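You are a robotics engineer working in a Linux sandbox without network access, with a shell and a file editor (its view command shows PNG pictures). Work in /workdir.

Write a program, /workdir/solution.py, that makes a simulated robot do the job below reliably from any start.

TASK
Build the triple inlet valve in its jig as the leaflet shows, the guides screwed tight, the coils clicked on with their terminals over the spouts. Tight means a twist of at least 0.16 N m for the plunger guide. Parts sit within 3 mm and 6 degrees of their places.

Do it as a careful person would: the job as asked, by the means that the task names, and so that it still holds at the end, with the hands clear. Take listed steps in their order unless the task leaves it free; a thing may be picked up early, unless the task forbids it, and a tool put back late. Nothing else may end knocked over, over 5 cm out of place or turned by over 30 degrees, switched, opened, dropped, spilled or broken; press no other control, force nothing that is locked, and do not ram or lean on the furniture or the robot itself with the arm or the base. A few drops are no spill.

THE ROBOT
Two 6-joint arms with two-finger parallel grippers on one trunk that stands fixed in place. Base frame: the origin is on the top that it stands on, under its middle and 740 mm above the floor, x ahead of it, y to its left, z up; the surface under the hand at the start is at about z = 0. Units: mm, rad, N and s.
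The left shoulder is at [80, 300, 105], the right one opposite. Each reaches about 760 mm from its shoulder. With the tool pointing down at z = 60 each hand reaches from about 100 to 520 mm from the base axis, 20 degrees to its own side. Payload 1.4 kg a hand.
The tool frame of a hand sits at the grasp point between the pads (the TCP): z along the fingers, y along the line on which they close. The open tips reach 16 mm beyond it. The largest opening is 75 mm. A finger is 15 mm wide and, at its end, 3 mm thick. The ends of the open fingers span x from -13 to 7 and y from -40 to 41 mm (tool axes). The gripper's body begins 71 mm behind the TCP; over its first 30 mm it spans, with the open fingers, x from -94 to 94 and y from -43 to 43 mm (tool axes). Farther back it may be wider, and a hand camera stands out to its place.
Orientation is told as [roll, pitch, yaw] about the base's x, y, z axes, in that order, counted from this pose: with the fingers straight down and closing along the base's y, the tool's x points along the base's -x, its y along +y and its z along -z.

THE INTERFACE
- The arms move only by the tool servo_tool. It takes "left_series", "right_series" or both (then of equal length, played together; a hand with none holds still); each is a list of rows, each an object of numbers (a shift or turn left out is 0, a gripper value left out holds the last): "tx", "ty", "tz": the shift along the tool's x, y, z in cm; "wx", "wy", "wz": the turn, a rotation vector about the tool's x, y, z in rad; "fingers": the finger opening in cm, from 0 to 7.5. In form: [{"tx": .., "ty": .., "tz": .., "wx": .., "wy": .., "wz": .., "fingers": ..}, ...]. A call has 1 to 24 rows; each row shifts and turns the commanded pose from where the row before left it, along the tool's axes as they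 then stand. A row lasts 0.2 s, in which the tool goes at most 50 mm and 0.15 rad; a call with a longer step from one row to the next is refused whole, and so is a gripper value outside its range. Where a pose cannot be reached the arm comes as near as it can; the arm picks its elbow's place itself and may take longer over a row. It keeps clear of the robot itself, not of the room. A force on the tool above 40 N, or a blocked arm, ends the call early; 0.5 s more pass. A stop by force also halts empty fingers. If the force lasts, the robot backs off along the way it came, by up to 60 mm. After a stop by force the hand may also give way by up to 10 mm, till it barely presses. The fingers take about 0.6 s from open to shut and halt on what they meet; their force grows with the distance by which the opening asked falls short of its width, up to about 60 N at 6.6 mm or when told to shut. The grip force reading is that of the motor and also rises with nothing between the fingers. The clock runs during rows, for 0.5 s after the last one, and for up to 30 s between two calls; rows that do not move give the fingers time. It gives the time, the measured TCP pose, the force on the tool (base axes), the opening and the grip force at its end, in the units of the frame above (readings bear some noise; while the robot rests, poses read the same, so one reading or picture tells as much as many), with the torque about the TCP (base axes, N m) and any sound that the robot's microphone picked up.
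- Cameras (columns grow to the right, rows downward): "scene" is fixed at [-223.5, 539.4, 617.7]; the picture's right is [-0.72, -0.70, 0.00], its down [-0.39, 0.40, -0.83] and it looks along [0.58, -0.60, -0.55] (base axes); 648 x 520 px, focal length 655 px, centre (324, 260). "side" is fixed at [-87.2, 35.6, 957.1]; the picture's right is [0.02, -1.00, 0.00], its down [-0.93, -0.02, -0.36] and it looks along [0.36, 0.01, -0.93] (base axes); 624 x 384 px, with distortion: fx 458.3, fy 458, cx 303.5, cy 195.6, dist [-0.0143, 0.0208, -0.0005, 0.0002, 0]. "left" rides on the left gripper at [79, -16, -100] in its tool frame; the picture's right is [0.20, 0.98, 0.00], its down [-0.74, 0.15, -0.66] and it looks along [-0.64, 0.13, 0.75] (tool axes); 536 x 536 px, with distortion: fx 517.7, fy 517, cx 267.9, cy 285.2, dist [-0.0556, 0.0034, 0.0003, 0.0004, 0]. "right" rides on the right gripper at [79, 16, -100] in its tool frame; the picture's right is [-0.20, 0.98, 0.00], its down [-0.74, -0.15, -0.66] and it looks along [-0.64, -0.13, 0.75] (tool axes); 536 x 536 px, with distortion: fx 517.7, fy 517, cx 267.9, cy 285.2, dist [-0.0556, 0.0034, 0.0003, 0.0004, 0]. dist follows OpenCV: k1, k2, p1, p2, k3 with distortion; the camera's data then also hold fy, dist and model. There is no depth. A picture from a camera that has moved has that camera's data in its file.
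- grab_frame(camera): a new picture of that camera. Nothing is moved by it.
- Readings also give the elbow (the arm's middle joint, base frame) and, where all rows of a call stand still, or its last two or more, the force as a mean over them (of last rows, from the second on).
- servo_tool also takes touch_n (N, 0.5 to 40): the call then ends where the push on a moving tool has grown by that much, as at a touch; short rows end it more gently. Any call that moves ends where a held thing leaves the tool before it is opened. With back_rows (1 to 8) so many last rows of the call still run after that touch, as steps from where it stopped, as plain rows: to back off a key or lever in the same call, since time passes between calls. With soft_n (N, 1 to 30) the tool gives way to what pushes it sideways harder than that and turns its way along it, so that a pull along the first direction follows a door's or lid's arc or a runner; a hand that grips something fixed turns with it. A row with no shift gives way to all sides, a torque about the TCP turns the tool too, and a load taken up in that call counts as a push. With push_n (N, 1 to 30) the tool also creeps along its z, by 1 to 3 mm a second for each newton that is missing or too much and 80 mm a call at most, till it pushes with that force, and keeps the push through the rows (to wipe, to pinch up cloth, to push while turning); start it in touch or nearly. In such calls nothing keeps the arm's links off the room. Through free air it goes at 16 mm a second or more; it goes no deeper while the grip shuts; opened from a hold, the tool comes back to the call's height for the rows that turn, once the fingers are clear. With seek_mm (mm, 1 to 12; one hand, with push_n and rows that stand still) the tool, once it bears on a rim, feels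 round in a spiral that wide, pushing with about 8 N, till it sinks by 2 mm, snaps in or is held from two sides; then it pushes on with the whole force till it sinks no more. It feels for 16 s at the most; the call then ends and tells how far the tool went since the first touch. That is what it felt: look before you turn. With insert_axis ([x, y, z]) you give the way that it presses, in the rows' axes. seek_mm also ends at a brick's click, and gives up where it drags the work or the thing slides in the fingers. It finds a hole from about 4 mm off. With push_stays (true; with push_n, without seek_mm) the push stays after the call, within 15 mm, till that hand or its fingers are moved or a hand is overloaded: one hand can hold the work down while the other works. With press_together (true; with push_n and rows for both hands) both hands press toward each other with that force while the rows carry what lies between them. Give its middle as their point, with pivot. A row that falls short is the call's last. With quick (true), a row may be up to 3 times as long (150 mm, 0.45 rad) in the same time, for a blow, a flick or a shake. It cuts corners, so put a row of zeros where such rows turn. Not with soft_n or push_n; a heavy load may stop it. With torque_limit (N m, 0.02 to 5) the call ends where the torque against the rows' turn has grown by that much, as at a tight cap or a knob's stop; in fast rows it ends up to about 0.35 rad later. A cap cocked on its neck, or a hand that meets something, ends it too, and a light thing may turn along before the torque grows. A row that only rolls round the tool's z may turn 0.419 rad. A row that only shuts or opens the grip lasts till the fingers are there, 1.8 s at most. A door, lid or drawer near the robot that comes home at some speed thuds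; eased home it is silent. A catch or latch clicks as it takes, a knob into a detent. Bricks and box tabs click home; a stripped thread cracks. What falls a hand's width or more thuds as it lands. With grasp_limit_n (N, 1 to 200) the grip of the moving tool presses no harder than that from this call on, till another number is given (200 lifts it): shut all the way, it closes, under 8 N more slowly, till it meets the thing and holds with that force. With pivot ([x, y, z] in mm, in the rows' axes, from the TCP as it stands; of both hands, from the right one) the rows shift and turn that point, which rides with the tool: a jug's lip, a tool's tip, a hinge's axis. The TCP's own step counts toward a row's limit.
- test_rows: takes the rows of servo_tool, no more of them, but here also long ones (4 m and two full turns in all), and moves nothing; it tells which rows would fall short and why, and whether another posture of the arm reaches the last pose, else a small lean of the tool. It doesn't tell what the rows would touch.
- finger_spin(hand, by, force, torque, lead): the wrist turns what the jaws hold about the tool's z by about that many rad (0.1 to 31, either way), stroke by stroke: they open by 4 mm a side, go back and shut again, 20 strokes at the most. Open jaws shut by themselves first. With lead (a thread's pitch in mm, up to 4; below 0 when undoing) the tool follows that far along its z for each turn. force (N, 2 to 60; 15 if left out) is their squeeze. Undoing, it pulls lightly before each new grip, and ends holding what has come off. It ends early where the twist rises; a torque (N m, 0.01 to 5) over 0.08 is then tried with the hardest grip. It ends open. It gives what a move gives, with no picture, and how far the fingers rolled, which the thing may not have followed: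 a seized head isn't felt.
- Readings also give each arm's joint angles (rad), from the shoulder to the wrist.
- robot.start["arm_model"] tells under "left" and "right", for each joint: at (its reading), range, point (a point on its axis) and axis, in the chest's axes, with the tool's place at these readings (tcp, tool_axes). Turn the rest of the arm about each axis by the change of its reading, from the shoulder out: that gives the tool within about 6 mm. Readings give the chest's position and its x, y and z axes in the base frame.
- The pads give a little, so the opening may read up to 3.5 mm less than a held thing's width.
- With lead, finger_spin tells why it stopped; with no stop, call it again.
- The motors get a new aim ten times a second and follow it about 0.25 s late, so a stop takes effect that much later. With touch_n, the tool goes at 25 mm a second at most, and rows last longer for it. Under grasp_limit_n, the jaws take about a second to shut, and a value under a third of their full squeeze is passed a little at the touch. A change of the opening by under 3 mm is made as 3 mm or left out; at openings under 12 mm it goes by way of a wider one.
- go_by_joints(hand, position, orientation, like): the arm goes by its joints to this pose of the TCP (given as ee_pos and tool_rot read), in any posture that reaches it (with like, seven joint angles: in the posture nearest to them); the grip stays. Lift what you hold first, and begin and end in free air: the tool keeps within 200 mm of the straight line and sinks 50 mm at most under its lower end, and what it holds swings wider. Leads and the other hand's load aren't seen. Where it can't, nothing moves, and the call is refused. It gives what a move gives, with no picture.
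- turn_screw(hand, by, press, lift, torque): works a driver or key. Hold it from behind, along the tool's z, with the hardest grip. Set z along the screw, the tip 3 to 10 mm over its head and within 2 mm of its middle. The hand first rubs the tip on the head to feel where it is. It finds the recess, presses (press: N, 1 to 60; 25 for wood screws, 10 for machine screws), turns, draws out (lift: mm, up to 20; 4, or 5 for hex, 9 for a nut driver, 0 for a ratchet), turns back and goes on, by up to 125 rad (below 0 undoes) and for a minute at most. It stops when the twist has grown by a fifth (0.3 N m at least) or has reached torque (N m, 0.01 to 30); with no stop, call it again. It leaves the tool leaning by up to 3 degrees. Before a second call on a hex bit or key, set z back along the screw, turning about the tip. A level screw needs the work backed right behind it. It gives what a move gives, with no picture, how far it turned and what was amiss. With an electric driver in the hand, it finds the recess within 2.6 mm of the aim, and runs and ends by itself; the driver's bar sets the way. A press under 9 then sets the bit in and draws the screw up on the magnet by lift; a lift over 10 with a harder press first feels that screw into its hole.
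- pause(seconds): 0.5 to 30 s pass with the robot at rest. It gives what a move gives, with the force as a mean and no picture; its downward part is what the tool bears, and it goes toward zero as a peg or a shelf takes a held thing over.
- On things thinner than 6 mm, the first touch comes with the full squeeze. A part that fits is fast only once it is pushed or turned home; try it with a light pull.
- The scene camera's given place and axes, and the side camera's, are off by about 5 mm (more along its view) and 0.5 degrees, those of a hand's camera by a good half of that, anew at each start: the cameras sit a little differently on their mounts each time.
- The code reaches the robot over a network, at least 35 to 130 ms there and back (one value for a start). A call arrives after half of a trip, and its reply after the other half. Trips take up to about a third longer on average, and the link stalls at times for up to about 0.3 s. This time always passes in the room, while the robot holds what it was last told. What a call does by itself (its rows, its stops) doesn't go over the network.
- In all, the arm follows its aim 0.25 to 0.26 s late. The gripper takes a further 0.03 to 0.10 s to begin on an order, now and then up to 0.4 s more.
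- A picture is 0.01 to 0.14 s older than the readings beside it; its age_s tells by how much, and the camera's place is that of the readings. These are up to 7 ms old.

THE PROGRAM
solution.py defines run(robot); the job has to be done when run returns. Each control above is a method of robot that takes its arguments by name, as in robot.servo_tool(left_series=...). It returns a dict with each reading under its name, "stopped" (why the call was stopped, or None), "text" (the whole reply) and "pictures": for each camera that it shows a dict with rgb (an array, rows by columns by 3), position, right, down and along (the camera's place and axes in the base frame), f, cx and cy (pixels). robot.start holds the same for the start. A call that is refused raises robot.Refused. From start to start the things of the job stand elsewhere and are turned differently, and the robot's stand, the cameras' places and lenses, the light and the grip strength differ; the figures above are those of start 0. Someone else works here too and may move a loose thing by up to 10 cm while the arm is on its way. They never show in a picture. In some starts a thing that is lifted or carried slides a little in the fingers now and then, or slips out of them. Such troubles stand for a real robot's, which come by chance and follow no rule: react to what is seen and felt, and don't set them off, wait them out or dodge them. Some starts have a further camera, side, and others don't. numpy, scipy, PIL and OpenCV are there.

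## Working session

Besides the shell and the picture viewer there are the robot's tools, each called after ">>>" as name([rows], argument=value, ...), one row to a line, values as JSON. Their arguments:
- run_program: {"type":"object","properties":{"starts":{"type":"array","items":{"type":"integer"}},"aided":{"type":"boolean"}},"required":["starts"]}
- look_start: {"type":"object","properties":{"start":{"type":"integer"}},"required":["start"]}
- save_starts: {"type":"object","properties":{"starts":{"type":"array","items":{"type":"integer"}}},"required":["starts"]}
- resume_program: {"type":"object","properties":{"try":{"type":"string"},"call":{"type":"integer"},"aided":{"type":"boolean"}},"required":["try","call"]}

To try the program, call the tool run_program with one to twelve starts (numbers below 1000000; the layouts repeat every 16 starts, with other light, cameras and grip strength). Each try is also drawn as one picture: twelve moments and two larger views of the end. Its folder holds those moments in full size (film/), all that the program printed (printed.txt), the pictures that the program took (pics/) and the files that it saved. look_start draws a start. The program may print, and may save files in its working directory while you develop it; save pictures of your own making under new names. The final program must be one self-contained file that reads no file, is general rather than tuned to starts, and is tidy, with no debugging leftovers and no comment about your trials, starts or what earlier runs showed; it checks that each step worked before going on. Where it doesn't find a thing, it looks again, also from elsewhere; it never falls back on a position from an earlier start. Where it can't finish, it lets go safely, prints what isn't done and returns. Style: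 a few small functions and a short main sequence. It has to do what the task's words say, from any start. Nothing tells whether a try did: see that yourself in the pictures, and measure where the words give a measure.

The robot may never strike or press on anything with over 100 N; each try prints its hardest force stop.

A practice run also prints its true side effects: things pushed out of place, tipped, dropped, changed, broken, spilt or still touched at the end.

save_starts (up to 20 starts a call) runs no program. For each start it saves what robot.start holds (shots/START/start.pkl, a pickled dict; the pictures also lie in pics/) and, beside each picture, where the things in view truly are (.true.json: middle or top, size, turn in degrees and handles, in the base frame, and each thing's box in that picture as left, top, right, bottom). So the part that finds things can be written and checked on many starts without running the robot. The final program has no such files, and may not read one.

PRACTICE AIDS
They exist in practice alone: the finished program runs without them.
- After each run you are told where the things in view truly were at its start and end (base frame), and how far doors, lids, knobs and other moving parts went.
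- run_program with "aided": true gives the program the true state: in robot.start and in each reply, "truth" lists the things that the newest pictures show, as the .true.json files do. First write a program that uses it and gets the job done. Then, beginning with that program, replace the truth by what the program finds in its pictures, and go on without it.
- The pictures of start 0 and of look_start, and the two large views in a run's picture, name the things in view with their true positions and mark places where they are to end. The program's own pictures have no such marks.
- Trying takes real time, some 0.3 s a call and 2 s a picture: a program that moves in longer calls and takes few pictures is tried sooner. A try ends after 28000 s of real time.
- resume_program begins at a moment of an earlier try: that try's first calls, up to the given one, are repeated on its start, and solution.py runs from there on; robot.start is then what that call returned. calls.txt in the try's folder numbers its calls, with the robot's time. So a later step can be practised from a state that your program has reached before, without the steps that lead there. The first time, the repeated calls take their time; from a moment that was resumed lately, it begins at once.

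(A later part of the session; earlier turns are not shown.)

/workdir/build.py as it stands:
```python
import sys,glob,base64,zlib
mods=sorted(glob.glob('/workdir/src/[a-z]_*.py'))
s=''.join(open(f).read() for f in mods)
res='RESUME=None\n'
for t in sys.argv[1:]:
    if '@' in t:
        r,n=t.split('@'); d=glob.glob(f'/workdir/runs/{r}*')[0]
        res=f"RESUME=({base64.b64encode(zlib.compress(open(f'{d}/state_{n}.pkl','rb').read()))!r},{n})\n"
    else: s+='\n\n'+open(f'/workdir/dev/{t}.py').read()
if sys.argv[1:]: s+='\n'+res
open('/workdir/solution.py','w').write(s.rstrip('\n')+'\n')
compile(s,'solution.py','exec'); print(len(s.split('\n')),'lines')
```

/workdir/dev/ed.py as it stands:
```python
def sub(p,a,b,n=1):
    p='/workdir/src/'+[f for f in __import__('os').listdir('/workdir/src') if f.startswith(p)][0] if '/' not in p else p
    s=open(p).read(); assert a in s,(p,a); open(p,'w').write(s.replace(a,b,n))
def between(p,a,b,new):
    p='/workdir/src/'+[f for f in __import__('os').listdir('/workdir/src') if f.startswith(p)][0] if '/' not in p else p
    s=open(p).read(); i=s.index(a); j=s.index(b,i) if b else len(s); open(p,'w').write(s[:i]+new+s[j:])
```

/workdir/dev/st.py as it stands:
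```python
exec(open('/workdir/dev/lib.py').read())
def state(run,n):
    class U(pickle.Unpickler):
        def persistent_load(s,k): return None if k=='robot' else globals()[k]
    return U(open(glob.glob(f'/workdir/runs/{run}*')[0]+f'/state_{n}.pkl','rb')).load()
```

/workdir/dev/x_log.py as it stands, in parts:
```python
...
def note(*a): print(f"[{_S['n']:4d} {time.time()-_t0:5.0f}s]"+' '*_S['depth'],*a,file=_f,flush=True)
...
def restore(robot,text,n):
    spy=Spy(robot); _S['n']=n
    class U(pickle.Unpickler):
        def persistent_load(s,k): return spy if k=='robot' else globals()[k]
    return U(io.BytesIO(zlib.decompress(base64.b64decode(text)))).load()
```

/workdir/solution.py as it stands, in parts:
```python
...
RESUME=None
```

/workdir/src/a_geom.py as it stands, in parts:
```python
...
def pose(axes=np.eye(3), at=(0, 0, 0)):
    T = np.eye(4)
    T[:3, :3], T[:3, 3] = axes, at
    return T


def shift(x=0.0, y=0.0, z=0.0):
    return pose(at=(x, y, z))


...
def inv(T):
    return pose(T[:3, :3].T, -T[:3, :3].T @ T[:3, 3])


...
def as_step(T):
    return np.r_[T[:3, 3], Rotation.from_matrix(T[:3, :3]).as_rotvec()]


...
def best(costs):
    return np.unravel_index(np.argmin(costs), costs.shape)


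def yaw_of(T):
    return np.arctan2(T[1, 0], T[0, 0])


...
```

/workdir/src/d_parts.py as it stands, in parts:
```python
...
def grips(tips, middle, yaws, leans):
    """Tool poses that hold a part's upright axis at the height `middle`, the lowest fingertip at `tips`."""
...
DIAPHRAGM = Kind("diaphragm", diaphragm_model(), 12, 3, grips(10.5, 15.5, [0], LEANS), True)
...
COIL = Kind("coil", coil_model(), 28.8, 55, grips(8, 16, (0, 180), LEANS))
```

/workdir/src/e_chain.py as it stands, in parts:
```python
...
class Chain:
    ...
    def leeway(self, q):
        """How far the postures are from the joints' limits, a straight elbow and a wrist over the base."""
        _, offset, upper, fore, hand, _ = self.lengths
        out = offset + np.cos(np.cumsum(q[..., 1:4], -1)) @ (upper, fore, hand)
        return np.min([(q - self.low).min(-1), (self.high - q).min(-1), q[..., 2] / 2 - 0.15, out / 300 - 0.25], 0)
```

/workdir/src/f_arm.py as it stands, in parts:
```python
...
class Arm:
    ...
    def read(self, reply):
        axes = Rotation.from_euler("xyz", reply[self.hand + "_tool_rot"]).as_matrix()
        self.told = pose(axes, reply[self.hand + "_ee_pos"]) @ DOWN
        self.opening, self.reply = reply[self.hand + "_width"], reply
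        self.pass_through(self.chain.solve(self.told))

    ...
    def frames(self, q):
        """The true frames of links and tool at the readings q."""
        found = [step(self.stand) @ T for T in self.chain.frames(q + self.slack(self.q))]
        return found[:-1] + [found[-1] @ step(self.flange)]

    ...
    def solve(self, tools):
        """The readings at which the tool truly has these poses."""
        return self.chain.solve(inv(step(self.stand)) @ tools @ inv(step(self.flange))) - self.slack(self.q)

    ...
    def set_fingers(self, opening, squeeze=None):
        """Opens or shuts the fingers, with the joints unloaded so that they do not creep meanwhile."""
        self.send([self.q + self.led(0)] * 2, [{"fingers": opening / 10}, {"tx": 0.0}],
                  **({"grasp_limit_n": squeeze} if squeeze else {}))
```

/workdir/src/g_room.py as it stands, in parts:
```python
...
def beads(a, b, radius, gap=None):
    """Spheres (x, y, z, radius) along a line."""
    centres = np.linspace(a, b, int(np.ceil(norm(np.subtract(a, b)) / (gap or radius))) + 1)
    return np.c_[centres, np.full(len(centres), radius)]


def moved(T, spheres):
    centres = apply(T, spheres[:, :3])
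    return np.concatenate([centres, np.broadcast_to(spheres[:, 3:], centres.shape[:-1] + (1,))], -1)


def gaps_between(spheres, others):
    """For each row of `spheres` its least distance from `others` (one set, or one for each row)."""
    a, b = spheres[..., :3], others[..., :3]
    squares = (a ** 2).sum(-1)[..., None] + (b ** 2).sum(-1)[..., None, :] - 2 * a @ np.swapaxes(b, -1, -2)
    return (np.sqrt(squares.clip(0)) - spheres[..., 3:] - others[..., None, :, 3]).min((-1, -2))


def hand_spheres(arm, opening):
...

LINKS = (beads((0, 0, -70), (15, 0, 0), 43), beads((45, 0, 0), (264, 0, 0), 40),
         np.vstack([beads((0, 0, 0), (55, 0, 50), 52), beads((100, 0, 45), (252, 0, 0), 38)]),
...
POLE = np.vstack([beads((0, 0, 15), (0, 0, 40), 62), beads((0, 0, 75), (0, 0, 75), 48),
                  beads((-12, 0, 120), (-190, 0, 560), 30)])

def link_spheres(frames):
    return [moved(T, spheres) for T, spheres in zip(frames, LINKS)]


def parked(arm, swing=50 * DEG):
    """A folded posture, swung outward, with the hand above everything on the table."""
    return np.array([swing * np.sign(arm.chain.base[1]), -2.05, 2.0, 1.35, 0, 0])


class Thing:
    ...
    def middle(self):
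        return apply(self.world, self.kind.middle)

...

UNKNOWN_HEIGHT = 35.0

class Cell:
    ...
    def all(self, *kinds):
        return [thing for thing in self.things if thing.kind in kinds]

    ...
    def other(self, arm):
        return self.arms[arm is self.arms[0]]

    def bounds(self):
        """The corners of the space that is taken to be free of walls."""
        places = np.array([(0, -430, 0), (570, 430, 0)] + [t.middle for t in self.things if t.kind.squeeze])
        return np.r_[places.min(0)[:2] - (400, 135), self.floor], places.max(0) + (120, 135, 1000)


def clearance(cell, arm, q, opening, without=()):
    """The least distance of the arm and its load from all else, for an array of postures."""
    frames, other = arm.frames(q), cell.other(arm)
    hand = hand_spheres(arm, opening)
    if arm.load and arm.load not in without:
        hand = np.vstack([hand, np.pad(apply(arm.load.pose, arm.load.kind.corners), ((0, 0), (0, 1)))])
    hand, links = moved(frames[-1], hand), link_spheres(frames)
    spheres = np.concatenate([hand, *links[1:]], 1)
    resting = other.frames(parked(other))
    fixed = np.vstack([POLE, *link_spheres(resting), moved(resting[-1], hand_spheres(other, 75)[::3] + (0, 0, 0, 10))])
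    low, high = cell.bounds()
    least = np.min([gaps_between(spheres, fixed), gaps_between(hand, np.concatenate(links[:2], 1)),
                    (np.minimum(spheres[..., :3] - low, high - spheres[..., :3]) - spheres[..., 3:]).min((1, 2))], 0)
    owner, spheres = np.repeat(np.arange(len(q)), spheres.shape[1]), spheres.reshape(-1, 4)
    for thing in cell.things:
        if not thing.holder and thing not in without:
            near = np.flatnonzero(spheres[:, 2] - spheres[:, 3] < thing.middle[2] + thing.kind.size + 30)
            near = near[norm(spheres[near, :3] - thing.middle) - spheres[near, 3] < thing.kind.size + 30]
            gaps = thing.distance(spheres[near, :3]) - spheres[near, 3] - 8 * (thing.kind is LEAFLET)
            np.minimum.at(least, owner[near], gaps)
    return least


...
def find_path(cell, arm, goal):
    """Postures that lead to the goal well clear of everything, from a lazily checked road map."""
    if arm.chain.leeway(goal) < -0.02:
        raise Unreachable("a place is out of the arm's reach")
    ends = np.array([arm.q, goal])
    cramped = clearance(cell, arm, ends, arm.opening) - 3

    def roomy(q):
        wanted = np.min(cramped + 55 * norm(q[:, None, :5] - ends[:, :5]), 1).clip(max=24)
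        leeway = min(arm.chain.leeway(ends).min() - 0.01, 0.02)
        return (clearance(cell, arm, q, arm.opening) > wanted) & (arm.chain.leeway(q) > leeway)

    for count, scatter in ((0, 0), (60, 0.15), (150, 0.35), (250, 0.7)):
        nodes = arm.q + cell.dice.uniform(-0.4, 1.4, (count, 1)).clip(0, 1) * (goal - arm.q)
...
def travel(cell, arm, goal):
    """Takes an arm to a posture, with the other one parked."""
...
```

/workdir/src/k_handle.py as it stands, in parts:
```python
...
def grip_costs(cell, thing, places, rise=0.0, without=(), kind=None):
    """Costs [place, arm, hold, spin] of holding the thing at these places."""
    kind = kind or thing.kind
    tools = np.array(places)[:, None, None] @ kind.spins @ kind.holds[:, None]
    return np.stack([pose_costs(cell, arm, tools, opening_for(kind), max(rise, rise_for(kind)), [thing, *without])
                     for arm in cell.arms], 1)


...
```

```bash
cd /workdir && python3 - <<'E'
exec(open('/workdir/dev/ed.py').read())
sub('g_','LINKS = (beads((0, 0, -70), (15, 0, 0), 43)','LINKS = (beads((0, 0, -70), (15, 0, 0), 49)')
sub('g_','''def link_spheres(frames):''','''def trunk(cell):
    """The pole and the arms' feet, as widely as the robot itself keeps clear of them."""
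    return np.vstack([POLE, *(beads((x - 9, y - 80, 30), (x - 9, y + 80, 30), 30) for x, y, _ in
                              (arm.chain.base for arm in cell.arms))])


def link_spheres(frames):''')
sub('g_','''    hand, links = moved(frames[-1], hand), link_spheres(frames)
    spheres = np.concatenate([hand, *links[1:]], 1)
    resting = other.frames(parked(other))
    fixed = np.vstack([POLE, *link_spheres(resting), moved(resting[-1], hand_spheres(other, 75)[::3] + (0, 0, 0, 10))])
    low, high = cell.bounds()
    least = np.min([gaps_between(spheres, fixed), gaps_between(hand, np.concatenate(links[:2], 1)),
''','''    as_read, hand, links = moved(arm.chain.frames(q)[-1], hand), moved(frames[-1], hand), link_spheres(frames)
    spheres = np.concatenate([hand, *links[1:]], 1)
    resting = other.frames(parked(other))
    fixed = np.vstack([POLE, *link_spheres(resting), moved(resting[-1], hand_spheres(other, 75)[::3] + (0, 0, 0, 10))])
    low, high = cell.bounds()
    low[2] = max(low[2], floor)
    least = np.min([gaps_between(spheres, fixed), gaps_between(hand, np.concatenate(links[:2], 1)),
                    gaps_between(as_read, trunk(cell)),
''')
sub('g_','def clearance(cell, arm, q, opening, without=()):','def clearance(cell, arm, q, opening, without=(), floor=0.0):')
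sub('g_','cramped = clearance(cell, arm, ends, arm.opening) - 3','cramped = clearance(cell, arm, ends, arm.opening, floor=STRAY_HEIGHT) - 3')
sub('g_','(clearance(cell, arm, q, arm.opening) > wanted)','(clearance(cell, arm, q, arm.opening, floor=STRAY_HEIGHT) > wanted)')
sub('g_','UNKNOWN_HEIGHT = 35.0','UNKNOWN_HEIGHT = 35.0  # kept free over the table while parts are unaccounted for\nSTRAY_HEIGHT = 16.0  # kept free on every journey, as someone may have moved a part')
E
cat > dev/t10.py <<'E'
exec(open('/workdir/dev/st.py').read())
cell=state('025_start40',138)
for t in cell.things:
    if t.kind.squeeze and not t.done:
        c=grip_costs(cell,t,[t.pose])[0]; print(t.kind.name,t.middle.round(),c.min((1,2)),[best(x) for x in c])
t=[t for t in cell.all(DIAPHRAGM) if t.middle[0]<50][0]
c=grip_costs(cell,t,[t.pose])[0]; print(c.min(-1))
for side in (0,1):
    h,s=best(c[side]); arm=cell.arms[side]; print(arm.solve(t.pose@t.kind.spins[s]@t.kind.holds[h]))
E
python3 dev/t10.py
```

```text
plunger [171.  40.  20.] [3.22 3.26] [(np.int64(0), np.int64(20)), (np.int64(1), np.int64(9))]
plunger [212.  40.  20.] [3.19 3.24] [(np.int64(0), np.int64(21)), (np.int64(0), np.int64(4))]
plunger [252.  40.  20.] [3.15 3.15] [(np.int64(0), np.int64(21)), (np.int64(0), np.int64(3))]
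coil [110.   3.  12.] [6.15 8.16] [(np.int64(0), np.int64(0)), (np.int64(15), np.int64(0))]
diaphragm [300. 305.  10.] [0.23  inf] [(np.int64(0), np.int64(4)), (np.int64(0), np.int64(0))]
plunger guide [ 133. -109.   20.] [0.35 0.01] [(np.int64(2), np.int64(0)), (np.int64(13), np.int64(0))]
coil [312. 155.  13.] [2.3  5.36] [(np.int64(11), np.int64(0)), (np.int64(8), np.int64(0))]
coil [318. -27.  12.] [1.6  1.54] [(np.int64(9), np.int64(0)), (np.int64(2), np.int64(0))]
plunger guide [ 452. -147.   20.] [2.81 0.18] [(np.int64(8), np.int64(0)), (np.int64(0), np.int64(0))]
plunger guide [ 368. -184.   20.] [2.18 0.16] [(np.int64(10), np.int64(0)), (np.int64(0), np.int64(0))]
diaphragm [  1. 231.  10.] [ inf 8.45] [(np.int64(0), np.int64(0)), (np.int64(8), np.int64(4))]
[[ inf  inf  inf  inf  inf  inf  inf  inf  inf]
 [ inf  inf  inf  inf  inf  inf  inf  inf 8.45]]
[-1.65 -2.42  2.47  1.54 -0.02 -1.64]
[ 1.79 -0.9   1.11  0.75 -0.46  0.52]
```

```bash
cd /workdir && python3 build.py x_log x_full; cat > dev/sum.sh <<'E'
#!/bin/bash
for d in /workdir/runs/$1*; do echo "== $(basename $d) $(grep -c STEP $d/log.txt) steps, $(tail -1 $d/log.txt | cut -c1-14) $(head -c 200 $d/printed.txt)"; awk '/STEP/{s=$0; sub(/.*STEP /,"",s)} /TROUBLE/{m=$0; sub(/.* : /,"",m); if(m!=last||$2!=ln) print substr($0,1,13),s,"::",m; last=m; ln=$2} />>/&&!/torque grew/&&!/heard: snap *$/{m=$0; sub(/.*>> /,"",m); print substr($0,1,13),s,">>",substr(m,1,170)}' $d/log.txt | head -${2:-14}; grep -A40 Traceback $d/log.txt | tail -5; done
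E
chmod +x dev/sum.sh
```

```text
1824 lines
```

>>> run_program(starts=[33,34,35,36,37,38,39,56])

```text
start 33: the program ran to its end; ended at 1528 s after 752 calls; force stops 0; side effects: none; picture: runs/027_start33/film.png
truly, at the start (base frame, mm): valve body middle [213.0, 341.0, 17.0], turned 176.0 degrees; diaphragm middle [160.0, 54.0, 10.0], turned 157.0 degrees; plunger middle [225.0, -115.0, 20.0], turned -90.0 degrees; diaphragm middle [161.0, 191.0, 10.0], turned 148.0 degrees; plunger middle [265.0, -115.0, 20.0], turned -90.0 degrees; diaphragm middle [346.0, 209.0, 10.0], turned 108.0 degrees; plunger middle [305.0, -115.0, 20.0], turned -90.0 degrees; plunger guide middle [253.0, -305.0, 14.0], turned 159.0 degrees; coil middle [424.0, -236.0, 12.0], turned 140.0 degrees; plunger guide middle [358.0, -185.0, 14.0], turned -86.0 degrees; coil middle [380.0, -74.0, 12.0], turned -40.0 degrees; plunger guide middle [409.0, 20.0, 14.0], turned 10.0 degrees; coil middle [58.0, -123.0, 12.0], turned 149.0 degrees; leaflet middle [569.0, 158.0, 133.0], turned -82.0 degrees
truly, at the end (base frame, mm): valve body middle [253.0, 51.0, 25.0], turned -91.0 degrees; diaphragm middle [256.0, 106.0, 44.0], turned 160.0 degrees; diaphragm middle [254.0, -5.0, 44.0], turned 147.0 degrees; diaphragm middle [255.0, 50.0, 44.0], turned 85.0 degrees; plunger guide middle [254.0, -4.0, 60.0], turned 170.0 degrees; coil middle [248.0, 51.0, 71.0], turned -90.0 degrees; plunger guide middle [255.0, 51.0, 60.0], turned 138.0 degrees; coil middle [248.0, -4.0, 71.0], turned -91.0 degrees; plunger guide middle [255.0, 106.0, 60.0], turned -97.0 degrees; coil middle [249.0, 106.0, 71.0], turned -90.0 degrees

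start 34: the program ran to its end; ended at 1073 s after 529 calls; force stops 0; side effects: none; picture: runs/027_start34/film.png
truly, at the start (base frame, mm): valve body middle [423.0, 353.0, 17.0], turned -105.0 degrees; diaphragm middle [283.0, 233.0, 10.0], turned 108.0 degrees; plunger middle [225.0, -115.0, 20.0], turned -90.0 degrees; diaphragm middle [403.0, 176.0, 10.0], turned 159.0 degrees; plunger middle [265.0, -115.0, 20.0], turned -90.0 degrees; diaphragm middle [96.0, 35.0, 10.0], turned -30.0 degrees; plunger middle [305.0, -115.0, 20.0], turned -90.0 degrees; plunger guide middle [376.0, -94.0, 14.0], turned 155.0 degrees; coil middle [148.0, -60.0, 12.0], turned -132.0 degrees; plunger guide middle [182.0, 97.0, 14.0], turned 102.0 degrees; coil middle [36.0, -130.0, 12.0], turned -119.0 degrees; plunger guide middle [348.0, -340.0, 14.0], turned 142.0 degrees; coil middle [456.0, -48.0, 12.0], turned -155.0 degrees; leaflet middle [619.0, 65.0, 133.0], turned -91.0 degrees
truly, at the end (base frame, mm): valve body middle [253.0, 51.0, 25.0], turned -90.0 degrees; diaphragm middle [254.0, -4.0, 44.0], turned 68.0 degrees; diaphragm middle [254.0, 51.0, 44.0], turned 141.0 degrees; diaphragm middle [255.0, 106.0, 44.0], turned 11.0 degrees; plunger middle [255.0, 105.0, 59.0], turned 161.0 degrees; plunger guide middle [255.0, 51.0, 60.0], turned 44.0 degrees; coil middle [148.0, -60.0, 12.0], turned -132.0 degrees; plunger guide middle [182.0, 97.0, 14.0], turned 102.0 degrees; coil middle [36.0, -130.0, 12.0], turned -119.0 degrees; plunger guide middle [254.0, -4.0, 60.0], turned -110.0 degrees; coil middle [456.0, -48.0, 12.0], turned -155.0 degrees
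Stopped, as the plunger guide cannot be gripped where it is. Not done: set on the left guide; screw the left guide tight; click on the right coil; click on the middle coil; click on the left coil

start 35: the program ran to its end; ended at 1584 s after 817 calls; force stops 0; side effects: none; picture: runs/027_start35/film.png
truly, at the start (base frame, mm): valve body middle [213.0, 322.0, 17.0], turned -136.0 degrees; diaphragm middle [413.0, 40.0, 10.0], turned 57.0 degrees; plunger middle [275.0, -265.0, 20.0], turned -90.0 degrees; diaphragm middle [429.0, -25.0, 10.0], turned 20.0 degrees; plunger middle [315.0, -265.0, 20.0], turned -90.0 degrees; diaphragm middle [344.0, 202.0, 10.0], turned -14.0 degrees; plunger middle [355.0, -265.0, 20.0], turned -90.0 degrees; plunger guide middle [184.0, -193.0, 14.0], turned -146.0 degrees; coil middle [258.0, -346.0, 12.0], turned -125.0 degrees; plunger guide middle [210.0, 14.0, 14.0], turned -159.0 degrees; coil middle [476.0, -351.0, 12.0], turned -16.0 degrees; plunger guide middle [443.0, -500.0, 14.0], turned 111.0 degrees; coil middle [422.0, -102.0, 12.0], turned -100.0 degrees; leaflet middle [623.0, -166.0, 133.0], turned -86.0 degrees
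truly, at the end (base frame, mm): valve body middle [303.0, -99.0, 25.0], turned -90.0 degrees; diaphragm middle [305.0, -99.0, 44.0], turned -53.0 degrees; diaphragm middle [305.0, -45.0, 44.0], turned -58.0 degrees; diaphragm middle [304.0, -154.0, 44.0], turned -119.0 degrees; plunger guide middle [304.0, -154.0, 60.0], turned 164.0 degrees; coil middle [299.0, -44.0, 71.0], turned -91.0 degrees; plunger guide middle [305.0, -99.0, 60.0], turned 22.0 degrees; coil middle [298.0, -99.0, 71.0], turned -90.0 degrees; plunger guide middle [305.0, -44.0, 60.0], turned -84.0 degrees; coil middle [298.0, -154.0, 71.0], turned -91.0 degrees

start 36: the program ran to its end; ended at 1708 s after 868 calls; force stops 0; side effects: none; picture: runs/027_start36/film.png
truly, at the start (base frame, mm): valve body middle [197.0, -95.0, 17.0], turned -167.0 degrees; diaphragm middle [82.0, -109.0, 10.0], turned -164.0 degrees; plunger middle [275.0, -365.0, 20.0], turned -90.0 degrees; diaphragm middle [310.0, 134.0, 10.0], turned 68.0 degrees; plunger middle [315.0, -365.0, 20.0], turned -90.0 degrees; diaphragm middle [413.0, -216.0, 10.0], turned -114.0 degrees; plunger middle [355.0, -365.0, 20.0], turned -90.0 degrees; plunger guide middle [447.0, -366.0, 14.0], turned 171.0 degrees; coil middle [279.0, -478.0, 12.0], turned 12.0 degrees; plunger guide middle [230.0, -205.0, 14.0], turned -48.0 degrees; coil middle [159.0, -319.0, 12.0], turned -66.0 degrees; plunger guide middle [45.0, -463.0, 14.0], turned -61.0 degrees; coil middle [396.0, -425.0, 12.0], turned -111.0 degrees; leaflet middle [612.0, -110.0, 133.0], turned -97.0 degrees
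truly, at the end (base frame, mm): valve body middle [303.0, -201.0, 25.0], turned -90.0 degrees; diaphragm middle [304.0, -256.0, 44.0], turned 125.0 degrees; diaphragm middle [304.0, -200.0, 44.0], turned 33.0 degrees; diaphragm middle [305.0, -145.0, 44.0], turned -93.0 degrees; plunger guide middle [305.0, -146.0, 60.0], turned -82.0 degrees; coil middle [298.0, -256.0, 71.0], turned -91.0 degrees; plunger guide middle [305.0, -201.0, 60.0], turned 22.0 degrees; coil middle [159.0, -319.0, 12.0], turned -66.0 degrees; plunger guide middle [304.0, -256.0, 60.0], turned 165.0 degrees; coil middle [298.0, -201.0, 71.0], turned -91.0 degrees
Stopped, as the hand could not go where it should. Not done: click on the left coil

start 37: the program ran to its end; ended at 1662 s after 861 calls; force stops 0; side effects: none; picture: runs/027_start37/film.png
truly, at the start (base frame, mm): valve body middle [423.0, 234.0, 17.0], turned -145.0 degrees; diaphragm middle [140.0, 196.0, 10.0], turned 114.0 degrees; plunger middle [275.0, -115.0, 20.0], turned -90.0 degrees; diaphragm middle [266.0, 225.0, 10.0], turned 45.0 degrees; plunger middle [315.0, -115.0, 20.0], turned -90.0 degrees; diaphragm middle [368.0, 396.0, 10.0], turned -127.0 degrees; plunger middle [355.0, -115.0, 20.0], turned -90.0 degrees; plunger guide middle [345.0, -216.0, 14.0], turned -11.0 degrees; coil middle [130.0, 65.0, 12.0], turned -154.0 degrees; plunger guide middle [191.0, 41.0, 14.0], turned 87.0 degrees; coil middle [410.0, 30.0, 12.0], turned -83.0 degrees; plunger guide middle [460.0, -105.0, 14.0], turned -85.0 degrees; coil middle [132.0, -88.0, 12.0], turned 79.0 degrees; leaflet middle [632.0, 80.0, 133.0], turned -92.0 degrees
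truly, at the end (base frame, mm): valve body middle [303.0, 50.0, 25.0], turned -90.0 degrees; diaphragm middle [305.0, 51.0, 44.0], turned 142.0 degrees; diaphragm middle [305.0, 105.0, 44.0], turned 31.0 degrees; diaphragm middle [304.0, -5.0, 44.0], turned 168.0 degrees; plunger guide middle [305.0, 50.0, 60.0], turned 165.0 degrees; coil middle [298.0, -5.0, 71.0], turned -91.0 degrees; plunger guide middle [304.0, -5.0, 60.0], turned 36.0 degrees; coil middle [299.0, 105.0, 71.0], turned -91.0 degrees; plunger guide middle [305.0, 105.0, 60.0], turned -11.0 degrees; coil middle [298.0, 50.0, 71.0], turned -90.0 degrees

start 38: the program ran to its end; ended at 1701 s after 894 calls; force stops 0; side effects: none; picture: runs/027_start38/film.png
truly, at the start (base frame, mm): valve body middle [175.0, -53.0, 17.0], turned 170.0 degrees; diaphragm middle [403.0, 264.0, 10.0], turned -165.0 degrees; diaphragm middle [360.0, 390.0, 10.0], turned 50.0 degrees; diaphragm middle [353.0, 170.0, 10.0], turned -50.0 degrees; plunger guide middle [343.0, -400.0, 14.0], turned 151.0 degrees; coil middle [139.0, -364.0, 12.0], turned -85.0 degrees; plunger guide middle [439.0, -24.0, 14.0], turned -63.0 degrees; coil middle [355.0, -292.0, 12.0], turned 99.0 degrees; plunger guide middle [466.0, -190.0, 14.0], turned -43.0 degrees; coil middle [322.0, -235.0, 12.0], turned 158.0 degrees; leaflet middle [641.0, -58.0, 133.0], turned -98.0 degrees
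truly, at the end (base frame, mm): valve body middle [304.0, -1.0, 25.0], turned -90.0 degrees; diaphragm middle [305.0, -55.0, 44.0], turned 145.0 degrees; diaphragm middle [306.0, -1.0, 44.0], turned 55.0 degrees; diaphragm middle [306.0, 54.0, 44.0], turned -51.0 degrees; plunger guide middle [306.0, -56.0, 60.0], turned -137.0 degrees; coil middle [299.0, 54.0, 71.0], turned -90.0 degrees; plunger guide middle [306.0, 54.0, 60.0], turned -158.0 degrees; coil middle [299.0, -56.0, 71.0], turned -90.0 degrees; plunger guide middle [306.0, -1.0, 60.0], turned 147.0 degrees; coil middle [299.0, -1.0, 71.0], turned -90.0 degrees

start 39: the program ran to its end; ended at 1523 s after 782 calls; force stops 0; side effects: none; picture: runs/027_start39/film.png
truly, at the start (base frame, mm): valve body middle [209.0, 179.0, 17.0], turned -105.0 degrees; diaphragm middle [493.0, 252.0, 10.0], turned -149.0 degrees; diaphragm middle [447.0, 153.0, 10.0], turned 141.0 degrees; diaphragm middle [341.0, 178.0, 10.0], turned -47.0 degrees; plunger guide middle [132.0, -25.0, 14.0], turned 172.0 degrees; coil middle [377.0, -322.0, 12.0], turned 66.0 degrees; plunger guide middle [224.0, -336.0, 14.0], turned -132.0 degrees; coil middle [444.0, -324.0, 12.0], turned -1.0 degrees; plunger guide middle [177.0, -91.0, 14.0], turned 110.0 degrees; coil middle [464.0, -118.0, 12.0], turned -16.0 degrees; leaflet middle [635.0, -176.0, 133.0], turned -93.0 degrees
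truly, at the end (base frame, mm): valve body middle [303.0, -49.0, 25.0], turned -90.0 degrees; diaphragm middle [305.0, -49.0, 44.0], turned 149.0 degrees; diaphragm middle [305.0, 6.0, 44.0], turned 128.0 degrees; diaphragm middle [305.0, -104.0, 44.0], turned -76.0 degrees; plunger guide middle [305.0, -104.0, 60.0], turned -160.0 degrees; coil middle [298.0, -104.0, 71.0], turned -91.0 degrees; plunger guide middle [305.0, -49.0, 60.0], turned 155.0 degrees; coil middle [298.0, -49.0, 71.0], turned -90.0 degrees; plunger guide middle [305.0, 6.0, 60.0], turned 39.0 degrees; coil middle [299.0, 6.0, 71.0], turned -90.0 degrees

start 56: the program ran to its end; ended at 459 s after 211 calls; force stops 0; side effects: none; picture: runs/027_start56/film.png
truly, at the start (base frame, mm): valve body middle [30.0, 473.0, 17.0], turned 152.0 degrees; diaphragm middle [316.0, 237.0, 10.0], turned 172.0 degrees; diaphragm middle [5.0, 228.0, 10.0], turned 106.0 degrees; diaphragm middle [302.0, 300.0, 10.0], turned 43.0 degrees; plunger guide middle [457.0, -153.0, 14.0], turned -46.0 degrees; coil middle [113.0, -3.0, 12.0], turned -141.0 degrees; plunger guide middle [370.0, -190.0, 14.0], turned -49.0 degrees; coil middle [321.0, -31.0, 12.0], turned -39.0 degrees; plunger guide middle [134.0, -115.0, 14.0], turned -140.0 degrees; coil middle [316.0, 150.0, 12.0], turned 24.0 degrees; leaflet middle [466.0, 283.0, 133.0], turned -91.0 degrees
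truly, at the end (base frame, mm): valve body middle [204.0, 200.0, 25.0], turned -90.0 degrees; diaphragm middle [206.0, 144.0, 44.0], turned -158.0 degrees; diaphragm middle [5.0, 228.0, 10.0], turned 106.0 degrees; diaphragm middle [205.0, 201.0, 44.0], turned 75.0 degrees; plunger middle [255.0, 35.0, 20.0], turned -90.0 degrees; plunger guide middle [457.0, -153.0, 14.0], turned -46.0 degrees; coil middle [114.0, 92.0, 12.0], turned -142.0 degrees; plunger guide middle [370.0, -190.0, 14.0], turned -49.0 degrees; coil middle [321.0, -31.0, 12.0], turned -39.0 degrees; plunger guide middle [134.0, -115.0, 14.0], turned -140.0 degrees; coil middle [316.0, 150.0, 12.0], turned 24.0 degrees; leaflet middle [466.0, 283.0, 133.0], turned -91.0 degrees
Stopped, as no free way for the arm. Not done: put in the left diaphragm; put in the right plunger; put in the middle plunger; put in the left plunger; set on the right guide; screw the right guide tight; set on the middle guide; screw the middle guide tight; set on the left guide; screw the left guide tight; click on the right coil; click on the middle coil; click on the left coil
```

```bash
cd /workdir; dev/sum.sh 027
```

```text
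== 027_start33 16 steps, [ 752  1605s]  
[ 145   248s] fit_diaphragm (0.0,) :: the diaphragm is not where it was
== 027_start34 12 steps, [ 529  1120s]  Stopped, as the plunger guide cannot be gripped where it is. Not done: set on the left guide; screw the left guide tight; click on the right coil; click on the middle coil; click on the left coil
[ 507  1089s] fit_guide (55.0,) :: the plunger guide cannot be gripped where it is
[ 513  1097s] fit_guide (55.0,) :: the plunger guide cannot be gripped where it is
[ 515  1100s] fit_guide (55.0,) :: the plunger guide cannot be gripped where it is
[ 517  1104s] fit_guide (55.0,) :: the plunger guide cannot be gripped where it is
[ 519  1107s] fit_guide (55.0,) :: the plunger guide cannot be gripped where it is
[ 521  1110s] fit_guide (55.0,) :: the plunger guide cannot be gripped where it is
[ 523  1113s] fit_guide (55.0,) :: the plunger guide cannot be gripped where it is
[ 525  1115s] fit_guide (55.0,) :: the plunger guide cannot be gripped where it is
== 027_start35 16 steps, [ 817  1636s]  
[ 278   424s] fit_guide (-55.0,) :: the plunger guide cannot be gripped where it is
== 027_start36 16 steps, [ 868  1671s]  Stopped, as the hand could not go where it should. Not done: click on the left coil
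[ 766  1568s] fit_coil (55.0,) >> servo_tool {} None right hand out of reach, approached as far as the arm can: row 3 (row 3: the arm would meet the robot's body; short by 6.0 mm and 0.0 rad)
[ 766  1568s] fit_coil (55.0,) :: the hand could not go where it should
[ 780  1582s] fit_coil (55.0,) >> servo_tool {} None right hand out of reach, approached as far as the arm can: row 2 (row 2: the arm would meet the robot's body; short by 5.0 mm and 0.0 rad)
[ 780  1582s] fit_coil (55.0,) :: the hand could not go where it should
[ 793  1595s] fit_coil (55.0,) >> servo_tool {} None right hand out of reach, approached as far as the arm can: row 2 (row 2: the arm would meet the robot's body; short by 4.0 mm and 0.0 rad)
[ 793  1595s] fit_coil (55.0,) :: the hand could not go where it should
[ 806  1607s] fit_coil (55.0,) >> servo_tool {} None right hand out of reach, approached as far as the arm can: row 2 (row 2: the arm would meet the robot's body; short by 4.0 mm and 0.0 rad)
[ 806  1607s] fit_coil (55.0,) :: the hand could not go where it should
[ 819  1621s] fit_coil (55.0,) >> servo_tool {} None right hand out of reach, approached as far as the arm can: row 2 (row 2: the arm would meet the robot's body; short by 5.0 mm and 0.0 rad)
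[ 819  1621s] fit_coil (55.0,) :: the hand could not go where it should
[ 832  1634s] fit_coil (55.0,) >> servo_tool {} None right hand out of reach, approached as far as the arm can: row 2 (row 2: the arm would meet the robot's body; short by 4.0 mm and 0.0 rad)
[ 832  1634s] fit_coil (55.0,) :: the hand could not go where it should
[ 845  1647s] fit_coil (55.0,) >> servo_tool {} None right hand out of reach, approached as far as the arm can: row 2 (row 2: the arm would meet the robot's body; short by 4.0 mm and 0.0 rad)
[ 845  1647s] fit_coil (55.0,) :: the hand could not go where it should
== 027_start37 16 steps, [ 861  1648s]  
[ 172   272s] fit_diaphragm (55.0,) :: the diaphragm is not where it was
== 027_start38 16 steps, [ 894  1793s]  
== 027_start39 16 steps, [ 782  1565s]  
== 027_start56 4 steps, [ 211   362s]  Stopped, as no free way for the arm. Not done: put in the left diaphragm; put in the right plunger; put in the middle plunger; put in the left plunger; set on the right guide; screw the right guide ti
[ 161   269s] fit_diaphragm (55.0,) :: no free way for the arm
[ 169   284s] fit_diaphragm (55.0,) :: no free way for the arm
[ 175   295s] fit_diaphragm (55.0,) :: no free way for the arm
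[ 181   307s] fit_diaphragm (55.0,) :: no free way for the arm
[ 187   320s] fit_diaphragm (55.0,) :: no free way for the arm
[ 193   331s] fit_diaphragm (55.0,) :: no free way for the arm
[ 199   343s] fit_diaphragm (55.0,) :: no free way for the arm
[ 205   355s] fit_diaphragm (55.0,) :: no free way for the arm
```

```bash
cd /workdir && grep -h "STEP fit_guide (55\|STEP fit_guide (-55" runs/027_start34/log.txt runs/027_start35/log.txt; grep -h "STEP fit_coil (55" runs/027_start36/log.txt; grep -h "STEP fit_diaphragm (55" runs/027_start56/log.txt; grep -A14 "STEP fit_coil (55" runs/027_start36/log.txt | cut -c1-220;  grep -A22 "STEP fit_guide (-55" runs/027_start35/log.txt | cut -c1-160; cat > dev/t10.py <<'E'
exec(open('/workdir/dev/st.py').read())
cell=state(sys.argv[1],int(sys.argv[2]))
for t in cell.things:
    if t.kind.squeeze and not t.done:
        c=grip_costs(cell,t,[t.pose])[0]; print(t.kind.name,t.middle.round(),round(np.degrees(yaw_of(t.pose))),c.min((1,2)),np.isfinite(c).sum((1,2)))
E
python3 dev/t10.py 027_start34 507; python3 dev/t10.py 027_start34 $(grep -h "STEP fit_diaphragm (-55" runs/027_start34/log.txt | tr -d '[' | awk '{print $1}')
```

```text
[ 287   449s] STEP fit_guide (-55.0,)
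[ 507  1088s] STEP fit_guide (55.0,)
[ 278   422s] STEP fit_guide (-55.0,)
[ 545  1112s] STEP fit_guide (55.0,)
[ 759  1559s] STEP fit_coil (55.0,)
[ 158   259s] STEP fit_diaphragm (55.0,)
[ 759  1559s] STEP fit_coil (55.0,)
[ 759  1559s] CHECKPOINT fit_coil
[ 759  1559s] find_parts
[ 759  1559s] take
[ 759  1559s] fetch coil@[ 164. -320.   12.]
[ 759  1560s]  pick right coil@[ 164. -320.   12.]
[ 759  1560s]   reach_for right coil@[ 164. -320.   12.]
[ 760  1562s]      fingers 43.8 -> 43.6 0.0 crept [0.22 0.07 0.04]
[ 763  1565s]      see coil ok s=0.77  (-1.4 1.2 1.3 0.0 0.1 0.7)
[ 764  1566s]      glide [ 173. -315.   47.] err (-1.2 -0.3 2.5 0.0 0.6 -0.2) F [2.4, 1.5, 4.3]
[ 765  1567s]      see coil ok s=0.74  (-0.9 -0.7 1.6 -0.1 0.1 0.2)
[ 766  1568s]       >> servo_tool {} None right hand out of reach, approached as far as the arm can: row 3 (row 3: the arm would meet the robot's body; short by 6.0 mm and 0.0 rad)
[ 766  1568s]    FOLLOW failed [ 0.11 -1.61  2.07  1.51 -0.08 -0.29] -> [[ 0.11 -1.6   2.09  1.49 -0.08 -0.29]
 [ 0.11 -1.59  2.1   1.46 -0.08 -0.29]
 [ 0.11 -1.58  2.12  1.43 -0.08 -0.3 ]
[ 278   422s] STEP fit_guide (-55.0,)
[ 278   422s] CHECKPOINT fit_guide
[ 278   422s] find_parts
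[ 278   422s] take
[ 278   422s]  stand_up plunger guide@[ 184. -192.   20.]
[ 278   423s]   fetch plunger guide@[ 184. -192.   20.]
[ 278   424s]    !! TROUBLE in fetch : the plunger guide cannot be gripped where it is
[ 278   424s]   !! TROUBLE in stand_up : the plunger guide cannot be gripped where it is
[ 278   424s]  !! TROUBLE in take : the plunger guide cannot be gripped where it is
[ 278   424s] free_hands
[ 279   425s]    fingers 29.6 -> 29.5 0.1 crept [-1.51 -1.54 -1.9 ]
[ 281   428s]    fingers 75 -> 74.9 0.1 crept [ 0.12 -0.01  0.  ]
[ 282   429s]    fingers 24.1 -> 24.2 0.2 crept [0.17 0.2  0.49]
[ 284   431s]    fingers 75 -> 74.9 0.0 crept [0.19 0.22 0.5 ]
[ 284   431s] find_parts
[ 284   431s] take
[ 284   432s]  stand_up plunger guide@[ 184. -192.   20.]
[ 284   432s]   fetch plunger guide@[ 184. -192.   20.]
[ 284   433s]    pick right plunger guide@[ 184. -192.   20.]
[ 284   433s]     reach_for right plunger guide@[ 184. -192.   20.]
[ 285   435s]        fingers 52 -> 50.9 0.0 crept [ 0.13  0.15 -0.21]
[ 288   440s]        see plunger g ok s=0.52  (-0.7 0.6 -0.9 0.0 0.1 0.2)
[ 289   441s]        glide [ 197. -183.   61.] err (-0.4 -0.2 -0.7 -0.1 0.4 -0.2) F [-1.4, 0.0, 2.2]
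coil [151. -59.  12.] -42 [1.42 1.57] [ 2 11]
plunger guide [188.  96.  20.] 102 [inf inf] [0 0]
coil [459. -53.  12.] -67 [3.31 1.75] [2 9]
coil [  38. -126.   12.] -31 [3.22 1.65] [ 3 10]
plunger [ 227. -115.   20.] -1 [3.34 3.13] [ 68 131]
plunger [ 267. -116.   20.] -1 [3.91 3.14] [ 54 124]
plunger [ 307. -117.   20.] -1 [3.92 3.09] [ 38 125]
plunger guide [380. -99.  20.] 153 [1.62 0.12] [4 9]
diaphragm [291. 232.  10.] 0 [0.11 2.99] [124   7]
diaphragm [410. 172.  10.] 0 [0.12 2.99] [104   6]
coil [151. -59.  12.] -42 [1.43 1.57] [ 2 10]
plunger guide [188.  96.  20.] 102 [inf inf] [0 0]
coil [459. -52.  12.] -67 [3.29 1.75] [2 9]
diaphragm [100.  38.  10.] 0 [0.11 0.11] [63 64]
coil [  38. -125.   12.] -31 [2.25 1.65] [ 4 10]
plunger guide [ 347. -343.   20.] 141 [ inf 0.02] [0 9]
```

```bash
cd /workdir && cat > dev/x_probe2.py <<'E'
import re
def verdict(cell,arm,qs):
    poses=[arm.command,*arm.chain.frames(np.array(qs))[-1]]
    rows=[dict(zip(("tx","ty","tz","wx","wy","wz"),(as_step(inv(a)@b)*(.1,.1,.1,1,1,1)).tolist())) for a,b in zip(poses,poses[1:])]
    t=cell.robot.r.test_rows(**{arm.hand+'_series':rows})['text']
    m=re.search(r'\(row (\d+): ([^;]*); short by ([\d.]+) mm',t)
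    return (int(m[1])-8,m[2][-12:]) if m else 'OK'
def run(robot):
    cell=restore(robot,*RESUME); t=[t for t in cell.all(COIL) if not t.done][0]
    arm=cell.arms[1]; travel(cell,arm,np.array([0.1,-1.6,1.7,1.5,0,0]))
    for opening in (44,36):
      arm.set_fingers(opening)
      for tips in (8,):
        for yaw in (0,180,90,270):
          for lean in range(-50,51,10):
            T=t.pose@grips(tips,16,[yaw],[lean])[0]
            q=arm.solve(np.array([shift(z=z)@T for z in range(30,-1,-2)]))
            lw=arm.chain.leeway(q).min()
            if lw<-0.08: continue
            note(opening,tips,yaw,lean,'leeway',round(lw,2),'clear',clearance(cell,arm,q[[0,-1]],opening,[t]).round(),q[-1],verdict(cell,arm,[*np.linspace(arm.q,q[0],9)[1:],*q]))
E
python3 build.py x_log x_probe2 027_start36@759
```

```text
1800 lines
```

>>> resume_program(try="027_start36", call=759)

```text
start 36: the program ran to its end; ended at 1538 s after 70 calls; force stops 0; side effects: none; picture: runs/028_start36/film.png
truly, at the start (base frame, mm): valve body middle [197.0, -95.0, 17.0], turned -167.0 degrees; diaphragm middle [82.0, -109.0, 10.0], turned -164.0 degrees; plunger middle [275.0, -365.0, 20.0], turned -90.0 degrees; diaphragm middle [310.0, 134.0, 10.0], turned 68.0 degrees; plunger middle [315.0, -365.0, 20.0], turned -90.0 degrees; diaphragm middle [413.0, -216.0, 10.0], turned -114.0 degrees; plunger middle [355.0, -365.0, 20.0], turned -90.0 degrees; plunger guide middle [447.0, -366.0, 14.0], turned 171.0 degrees; coil middle [279.0, -478.0, 12.0], turned 12.0 degrees; plunger guide middle [230.0, -205.0, 14.0], turned -48.0 degrees; coil middle [159.0, -319.0, 12.0], turned -66.0 degrees; plunger guide middle [45.0, -463.0, 14.0], turned -61.0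 degrees; coil middle [396.0, -425.0, 12.0], turned -111.0 degrees; leaflet middle [612.0, -110.0, 133.0], turned -97.0 degrees
truly, at the end (base frame, mm): valve body middle [303.0, -201.0, 25.0], turned -90.0 degrees; diaphragm middle [304.0, -256.0, 44.0], turned 125.0 degrees; diaphragm middle [304.0, -200.0, 44.0], turned 33.0 degrees; diaphragm middle [305.0, -145.0, 44.0], turned -93.0 degrees; plunger guide middle [305.0, -146.0, 60.0], turned -82.0 degrees; coil middle [298.0, -256.0, 71.0], turned -91.0 degrees; plunger guide middle [305.0, -201.0, 60.0], turned 22.0 degrees; coil middle [159.0, -319.0, 12.0], turned -66.0 degrees; plunger guide middle [304.0, -256.0, 60.0], turned 165.0 degrees; coil middle [298.0, -201.0, 71.0], turned -91.0 degrees; leaflet middle [612.0, -110.0, 133.0], turned -97.0 degrees
```

```bash
cd /workdir; cut -c14-200 runs/028*/log.txt | head -70
```

```text
   fingers 44 -> 43.6 0.1 crept [-0.06 -0.01  0.1 ]
 44 8 0 -50 leeway -0.05 clear [-23. -36.] [-1.26 -2.42  2.59  1.55  0.88 -1.71] (-2, "robot's body")
 44 8 0 -40 leeway -0.04 clear [-20. -25.] [-0.84 -2.59  2.57  1.38  0.67 -1.15] (-3, "robot's body")
 44 8 0 -30 leeway 0.01 clear [-16. -18.] [-0.49 -2.53  2.52  1.28  0.41 -0.82] (-3, "robot's body")
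 44 8 0 -20 leeway 0.08 clear [-15. -19.] [-0.25 -2.36  2.46  1.24  0.23 -0.63] (-3, "robot's body")
 44 8 0 -10 leeway 0.17 clear [ -9. -23.] [-0.1  -2.16  2.39  1.24  0.1  -0.5 ] (-2, "robot's body")
 44 8 0 0 leeway 0.26 clear [ -5. -18.] [-0.01 -1.95  2.31  1.27  0.02 -0.41] (-1, "robot's body")
 44 8 0 10 leeway 0.31 clear [ 2. -4.] [ 0.05 -1.75  2.22  1.33 -0.04 -0.34] (0, "robot's body")
 44 8 0 20 leeway 0.24 clear [9. 3.] [ 0.1  -1.56  2.13  1.4  -0.08 -0.29] OK
 44 8 0 30 leeway 0.17 clear [-0. -2.] [ 0.13 -1.37  2.03  1.47 -0.11 -0.24] OK
 44 8 0 40 leeway 0.1 clear [ -9. -18.] [ 0.15 -1.19  1.94  1.56 -0.14 -0.19] OK
 44 8 0 50 leeway 0.02 clear [-18. -35.] [ 0.17 -1.02  1.86  1.65 -0.16 -0.15] OK
 44 8 180 10 leeway -0.03 clear [-42. -41.] [-0.75 -2.48  2.53  1.49  0.18  2.  ] (-1, "robot's body")
 44 8 180 20 leeway -0.05 clear [-44. -36.] [-1.16 -2.48  2.59  1.5   0.36  1.58] (-2, "robot's body")
 44 8 180 30 leeway -0.04 clear [-41. -36.] [-1.53 -2.3   2.64  1.48  0.5   1.16] (-2, "robot's body")
 44 8 180 40 leeway -0.0 clear [-33. -31.] [-1.79 -2.    2.66  1.4   0.57  0.82] (-3, "robot's body")
 44 8 180 50 leeway 0.03 clear [-35. -31.] [-1.94 -1.64  2.65  1.29  0.6   0.59] (-3, "robot's body")
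 44 8 90 -10 leeway 0.01 clear [ 0. -3.] [-0.06 -2.16  2.39  1.48  0.17 -2.04] (0, "robot's body")
 44 8 90 0 leeway 0.08 clear [-3. -7.] [ 0.21 -2.24  2.44  1.43  0.02 -1.77] (0, "robot's body")
 44 8 90 10 leeway 0.08 clear [-4. -6.] [ 0.5  -2.23  2.47  1.4  -0.15 -1.48] (-1, "robot's body")
 44 8 90 20 leeway 0.1 clear [-4. -5.] [ 0.75 -2.12  2.49  1.38 -0.3  -1.2 ] (-1, "robot's body")
 44 8 90 30 leeway 0.13 clear [-4. -2.] [ 0.95 -1.93  2.5   1.35 -0.41 -0.96] (-1, "robot's body")
 44 8 90 40 leeway 0.17 clear [-3.  0.] [ 1.09 -1.69  2.48  1.32 -0.49 -0.75] (-1, "robot's body")
 44 8 90 50 leeway 0.21 clear [-3. -9.] [ 1.18 -1.44  2.45  1.3  -0.55 -0.58] (-1, "robot's body")
 44 8 270 -40 leeway 0.08 clear [-3. -5.] [ 0.56 -2.17  2.46  1.47 -0.66  1.78] (-1, "robot's body")
 44 8 270 -30 leeway 0.08 clear [ 1. -3.] [ 0.27 -2.28  2.45  1.38 -0.49  1.42] (-1, "robot's body")
 44 8 270 -20 leeway 0.11 clear [7. 3.] [-0.01 -2.26  2.42  1.32 -0.3   1.14] (0, "robot's body")
 44 8 270 -10 leeway 0.16 clear [14.  8.] [-0.24 -2.16  2.39  1.29 -0.12  0.92] (0, "robot's body")
 44 8 270 0 leeway 0.23 clear [22.  8.] [-0.41 -2.01  2.34  1.29  0.02  0.76] (5, "robot's body")
 44 8 270 10 leeway 0.3 clear [28.  8.] [-0.53 -1.83  2.27  1.32  0.12  0.63] OK
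 44 8 270 20 leeway 0.27 clear [35.  8.] [-0.61 -1.65  2.2   1.37  0.2   0.53] OK
 44 8 270 30 leeway 0.21 clear [38.  8.] [-0.68 -1.46  2.13  1.43  0.26  0.44] OK
 44 8 270 40 leeway 0.15 clear [25.  8.] [-0.72 -1.28  2.05  1.49  0.3   0.36] OK
 44 8 270 50 leeway 0.09 clear [15. -9.] [-0.75 -1.09  1.98  1.57  0.34  0.28] OK
   fingers 36 -> 35.5 0.1 crept [0. 0. 0.]
 36 8 0 -50 leeway -0.05 clear [-23. -36.] [-1.26 -2.42  2.59  1.55  0.88 -1.71] (-2, "robot's body")
 36 8 0 -40 leeway -0.04 clear [-20. -25.] [-0.84 -2.59  2.57  1.38  0.67 -1.15] (-3, "robot's body")
 36 8 0 -30 leeway 0.01 clear [-16. -18.] [-0.49 -2.53  2.52  1.28  0.41 -0.82] (-3, "robot's body")
 36 8 0 -20 leeway 0.08 clear [-15. -19.] [-0.25 -2.36  2.46  1.24  0.23 -0.63] (-3, "robot's body")
 36 8 0 -10 leeway 0.17 clear [ -9. -23.] [-0.1  -2.16  2.39  1.24  0.1  -0.5 ] (-2, "robot's body")
 36 8 0 0 leeway 0.26 clear [ -5. -18.] [-0.01 -1.95  2.31  1.27  0.02 -0.41] (-1, "robot's body")
 36 8 0 10 leeway 0.31 clear [ 2. -4.] [ 0.05 -1.75  2.22  1.33 -0.04 -0.34] (0, "robot's body")
 36 8 0 20 leeway 0.24 clear [9. 3.] [ 0.1  -1.56  2.13  1.4  -0.08 -0.29] OK
 36 8 0 30 leeway 0.17 clear [-0. -2.] [ 0.13 -1.37  2.03  1.47 -0.11 -0.24] OK
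 36 8 0 40 leeway 0.1 clear [ -9. -18.] [ 0.15 -1.19  1.94  1.56 -0.14 -0.19] OK
 36 8 0 50 leeway 0.02 clear [-18. -35.] [ 0.17 -1.02  1.86  1.65 -0.16 -0.15] OK
 36 8 180 10 leeway -0.03 clear [-38. -41.] [-0.75 -2.48  2.53  1.49  0.18  2.  ] (-1, "robot's body")
 36 8 180 20 leeway -0.05 clear [-44. -36.] [-1.16 -2.48  2.59  1.5   0.36  1.58] (-2, "robot's body")
 36 8 180 30 leeway -0.04 clear [-41. -36.] [-1.53 -2.3   2.64  1.48  0.5   1.16] (-2, "robot's body")
 36 8 180 40 leeway -0.0 clear [-33. -31.] [-1.79 -2.    2.66  1.4   0.57  0.82] (-3, "robot's body")
 36 8 180 50 leeway 0.03 clear [-35. -31.] [-1.94 -1.64  2.65  1.29  0.6   0.59] (-3, "robot's body")
 36 8 90 -10 leeway 0.01 clear [ 4. -3.] [-0.06 -2.16  2.39  1.48  0.17 -2.04] (0, "robot's body")
 36 8 90 0 leeway 0.08 clear [ 1. -7.] [ 0.21 -2.24  2.44  1.43  0.02 -1.77] (0, "robot's body")
 36 8 90 10 leeway 0.08 clear [-2. -6.] [ 0.5  -2.23  2.47  1.4  -0.15 -1.48] (0, "robot's body")
 36 8 90 20 leeway 0.1 clear [-3. -5.] [ 0.75 -2.12  2.49  1.38 -0.3  -1.2 ] (0, "robot's body")
 36 8 90 30 leeway 0.13 clear [-4. -2.] [ 0.95 -1.93  2.5   1.35 -0.41 -0.96] (0, "robot's body")
 36 8 90 40 leeway 0.17 clear [-3.  0.] [ 1.09 -1.69  2.48  1.32 -0.49 -0.75] (0, "robot's body")
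 36 8 90 50 leeway 0.21 clear [-3. -9.] [ 1.18 -1.44  2.45  1.3  -0.55 -0.58] (0, "robot's body")
 36 8 270 -40 leeway 0.08 clear [-3. -5.] [ 0.56 -2.17  2.46  1.47 -0.66  1.78] (-1, "robot's body")
 36 8 270 -30 leeway 0.08 clear [ 3. -3.] [ 0.27 -2.28  2.45  1.38 -0.49  1.42] (0, "robot's body")
 36 8 270 -20 leeway 0.11 clear [10.  3.] [-0.01 -2.26  2.42  1.32 -0.3   1.14] (0, "robot's body")
 36 8 270 -10 leeway 0.16 clear [17.  8.] [-0.24 -2.16  2.39  1.29 -0.12  0.92] (0, "robot's body")
 36 8 270 0 leeway 0.23 clear [24.  8.] [-0.41 -2.01  2.34  1.29  0.02  0.76] OK
 36 8 270 10 leeway 0.3 clear [31.  8.] [-0.53 -1.83  2.27  1.32  0.12  0.63] OK
 36 8 270 20 leeway 0.27 clear [37.  8.] [-0.61 -1.65  2.2   1.37  0.2   0.53] OK
 36 8 270 30 leeway 0.21 clear [38.  8.] [-0.68 -1.46  2.13  1.43  0.26  0.44] OK
 36 8 270 40 leeway 0.15 clear [25.  8.] [-0.72 -1.28  2.05  1.49  0.3   0.36] OK
 36 8 270 50 leeway 0.09 clear [16. -9.] [-0.75 -1.09  1.98  1.57  0.34  0.28] OK
```

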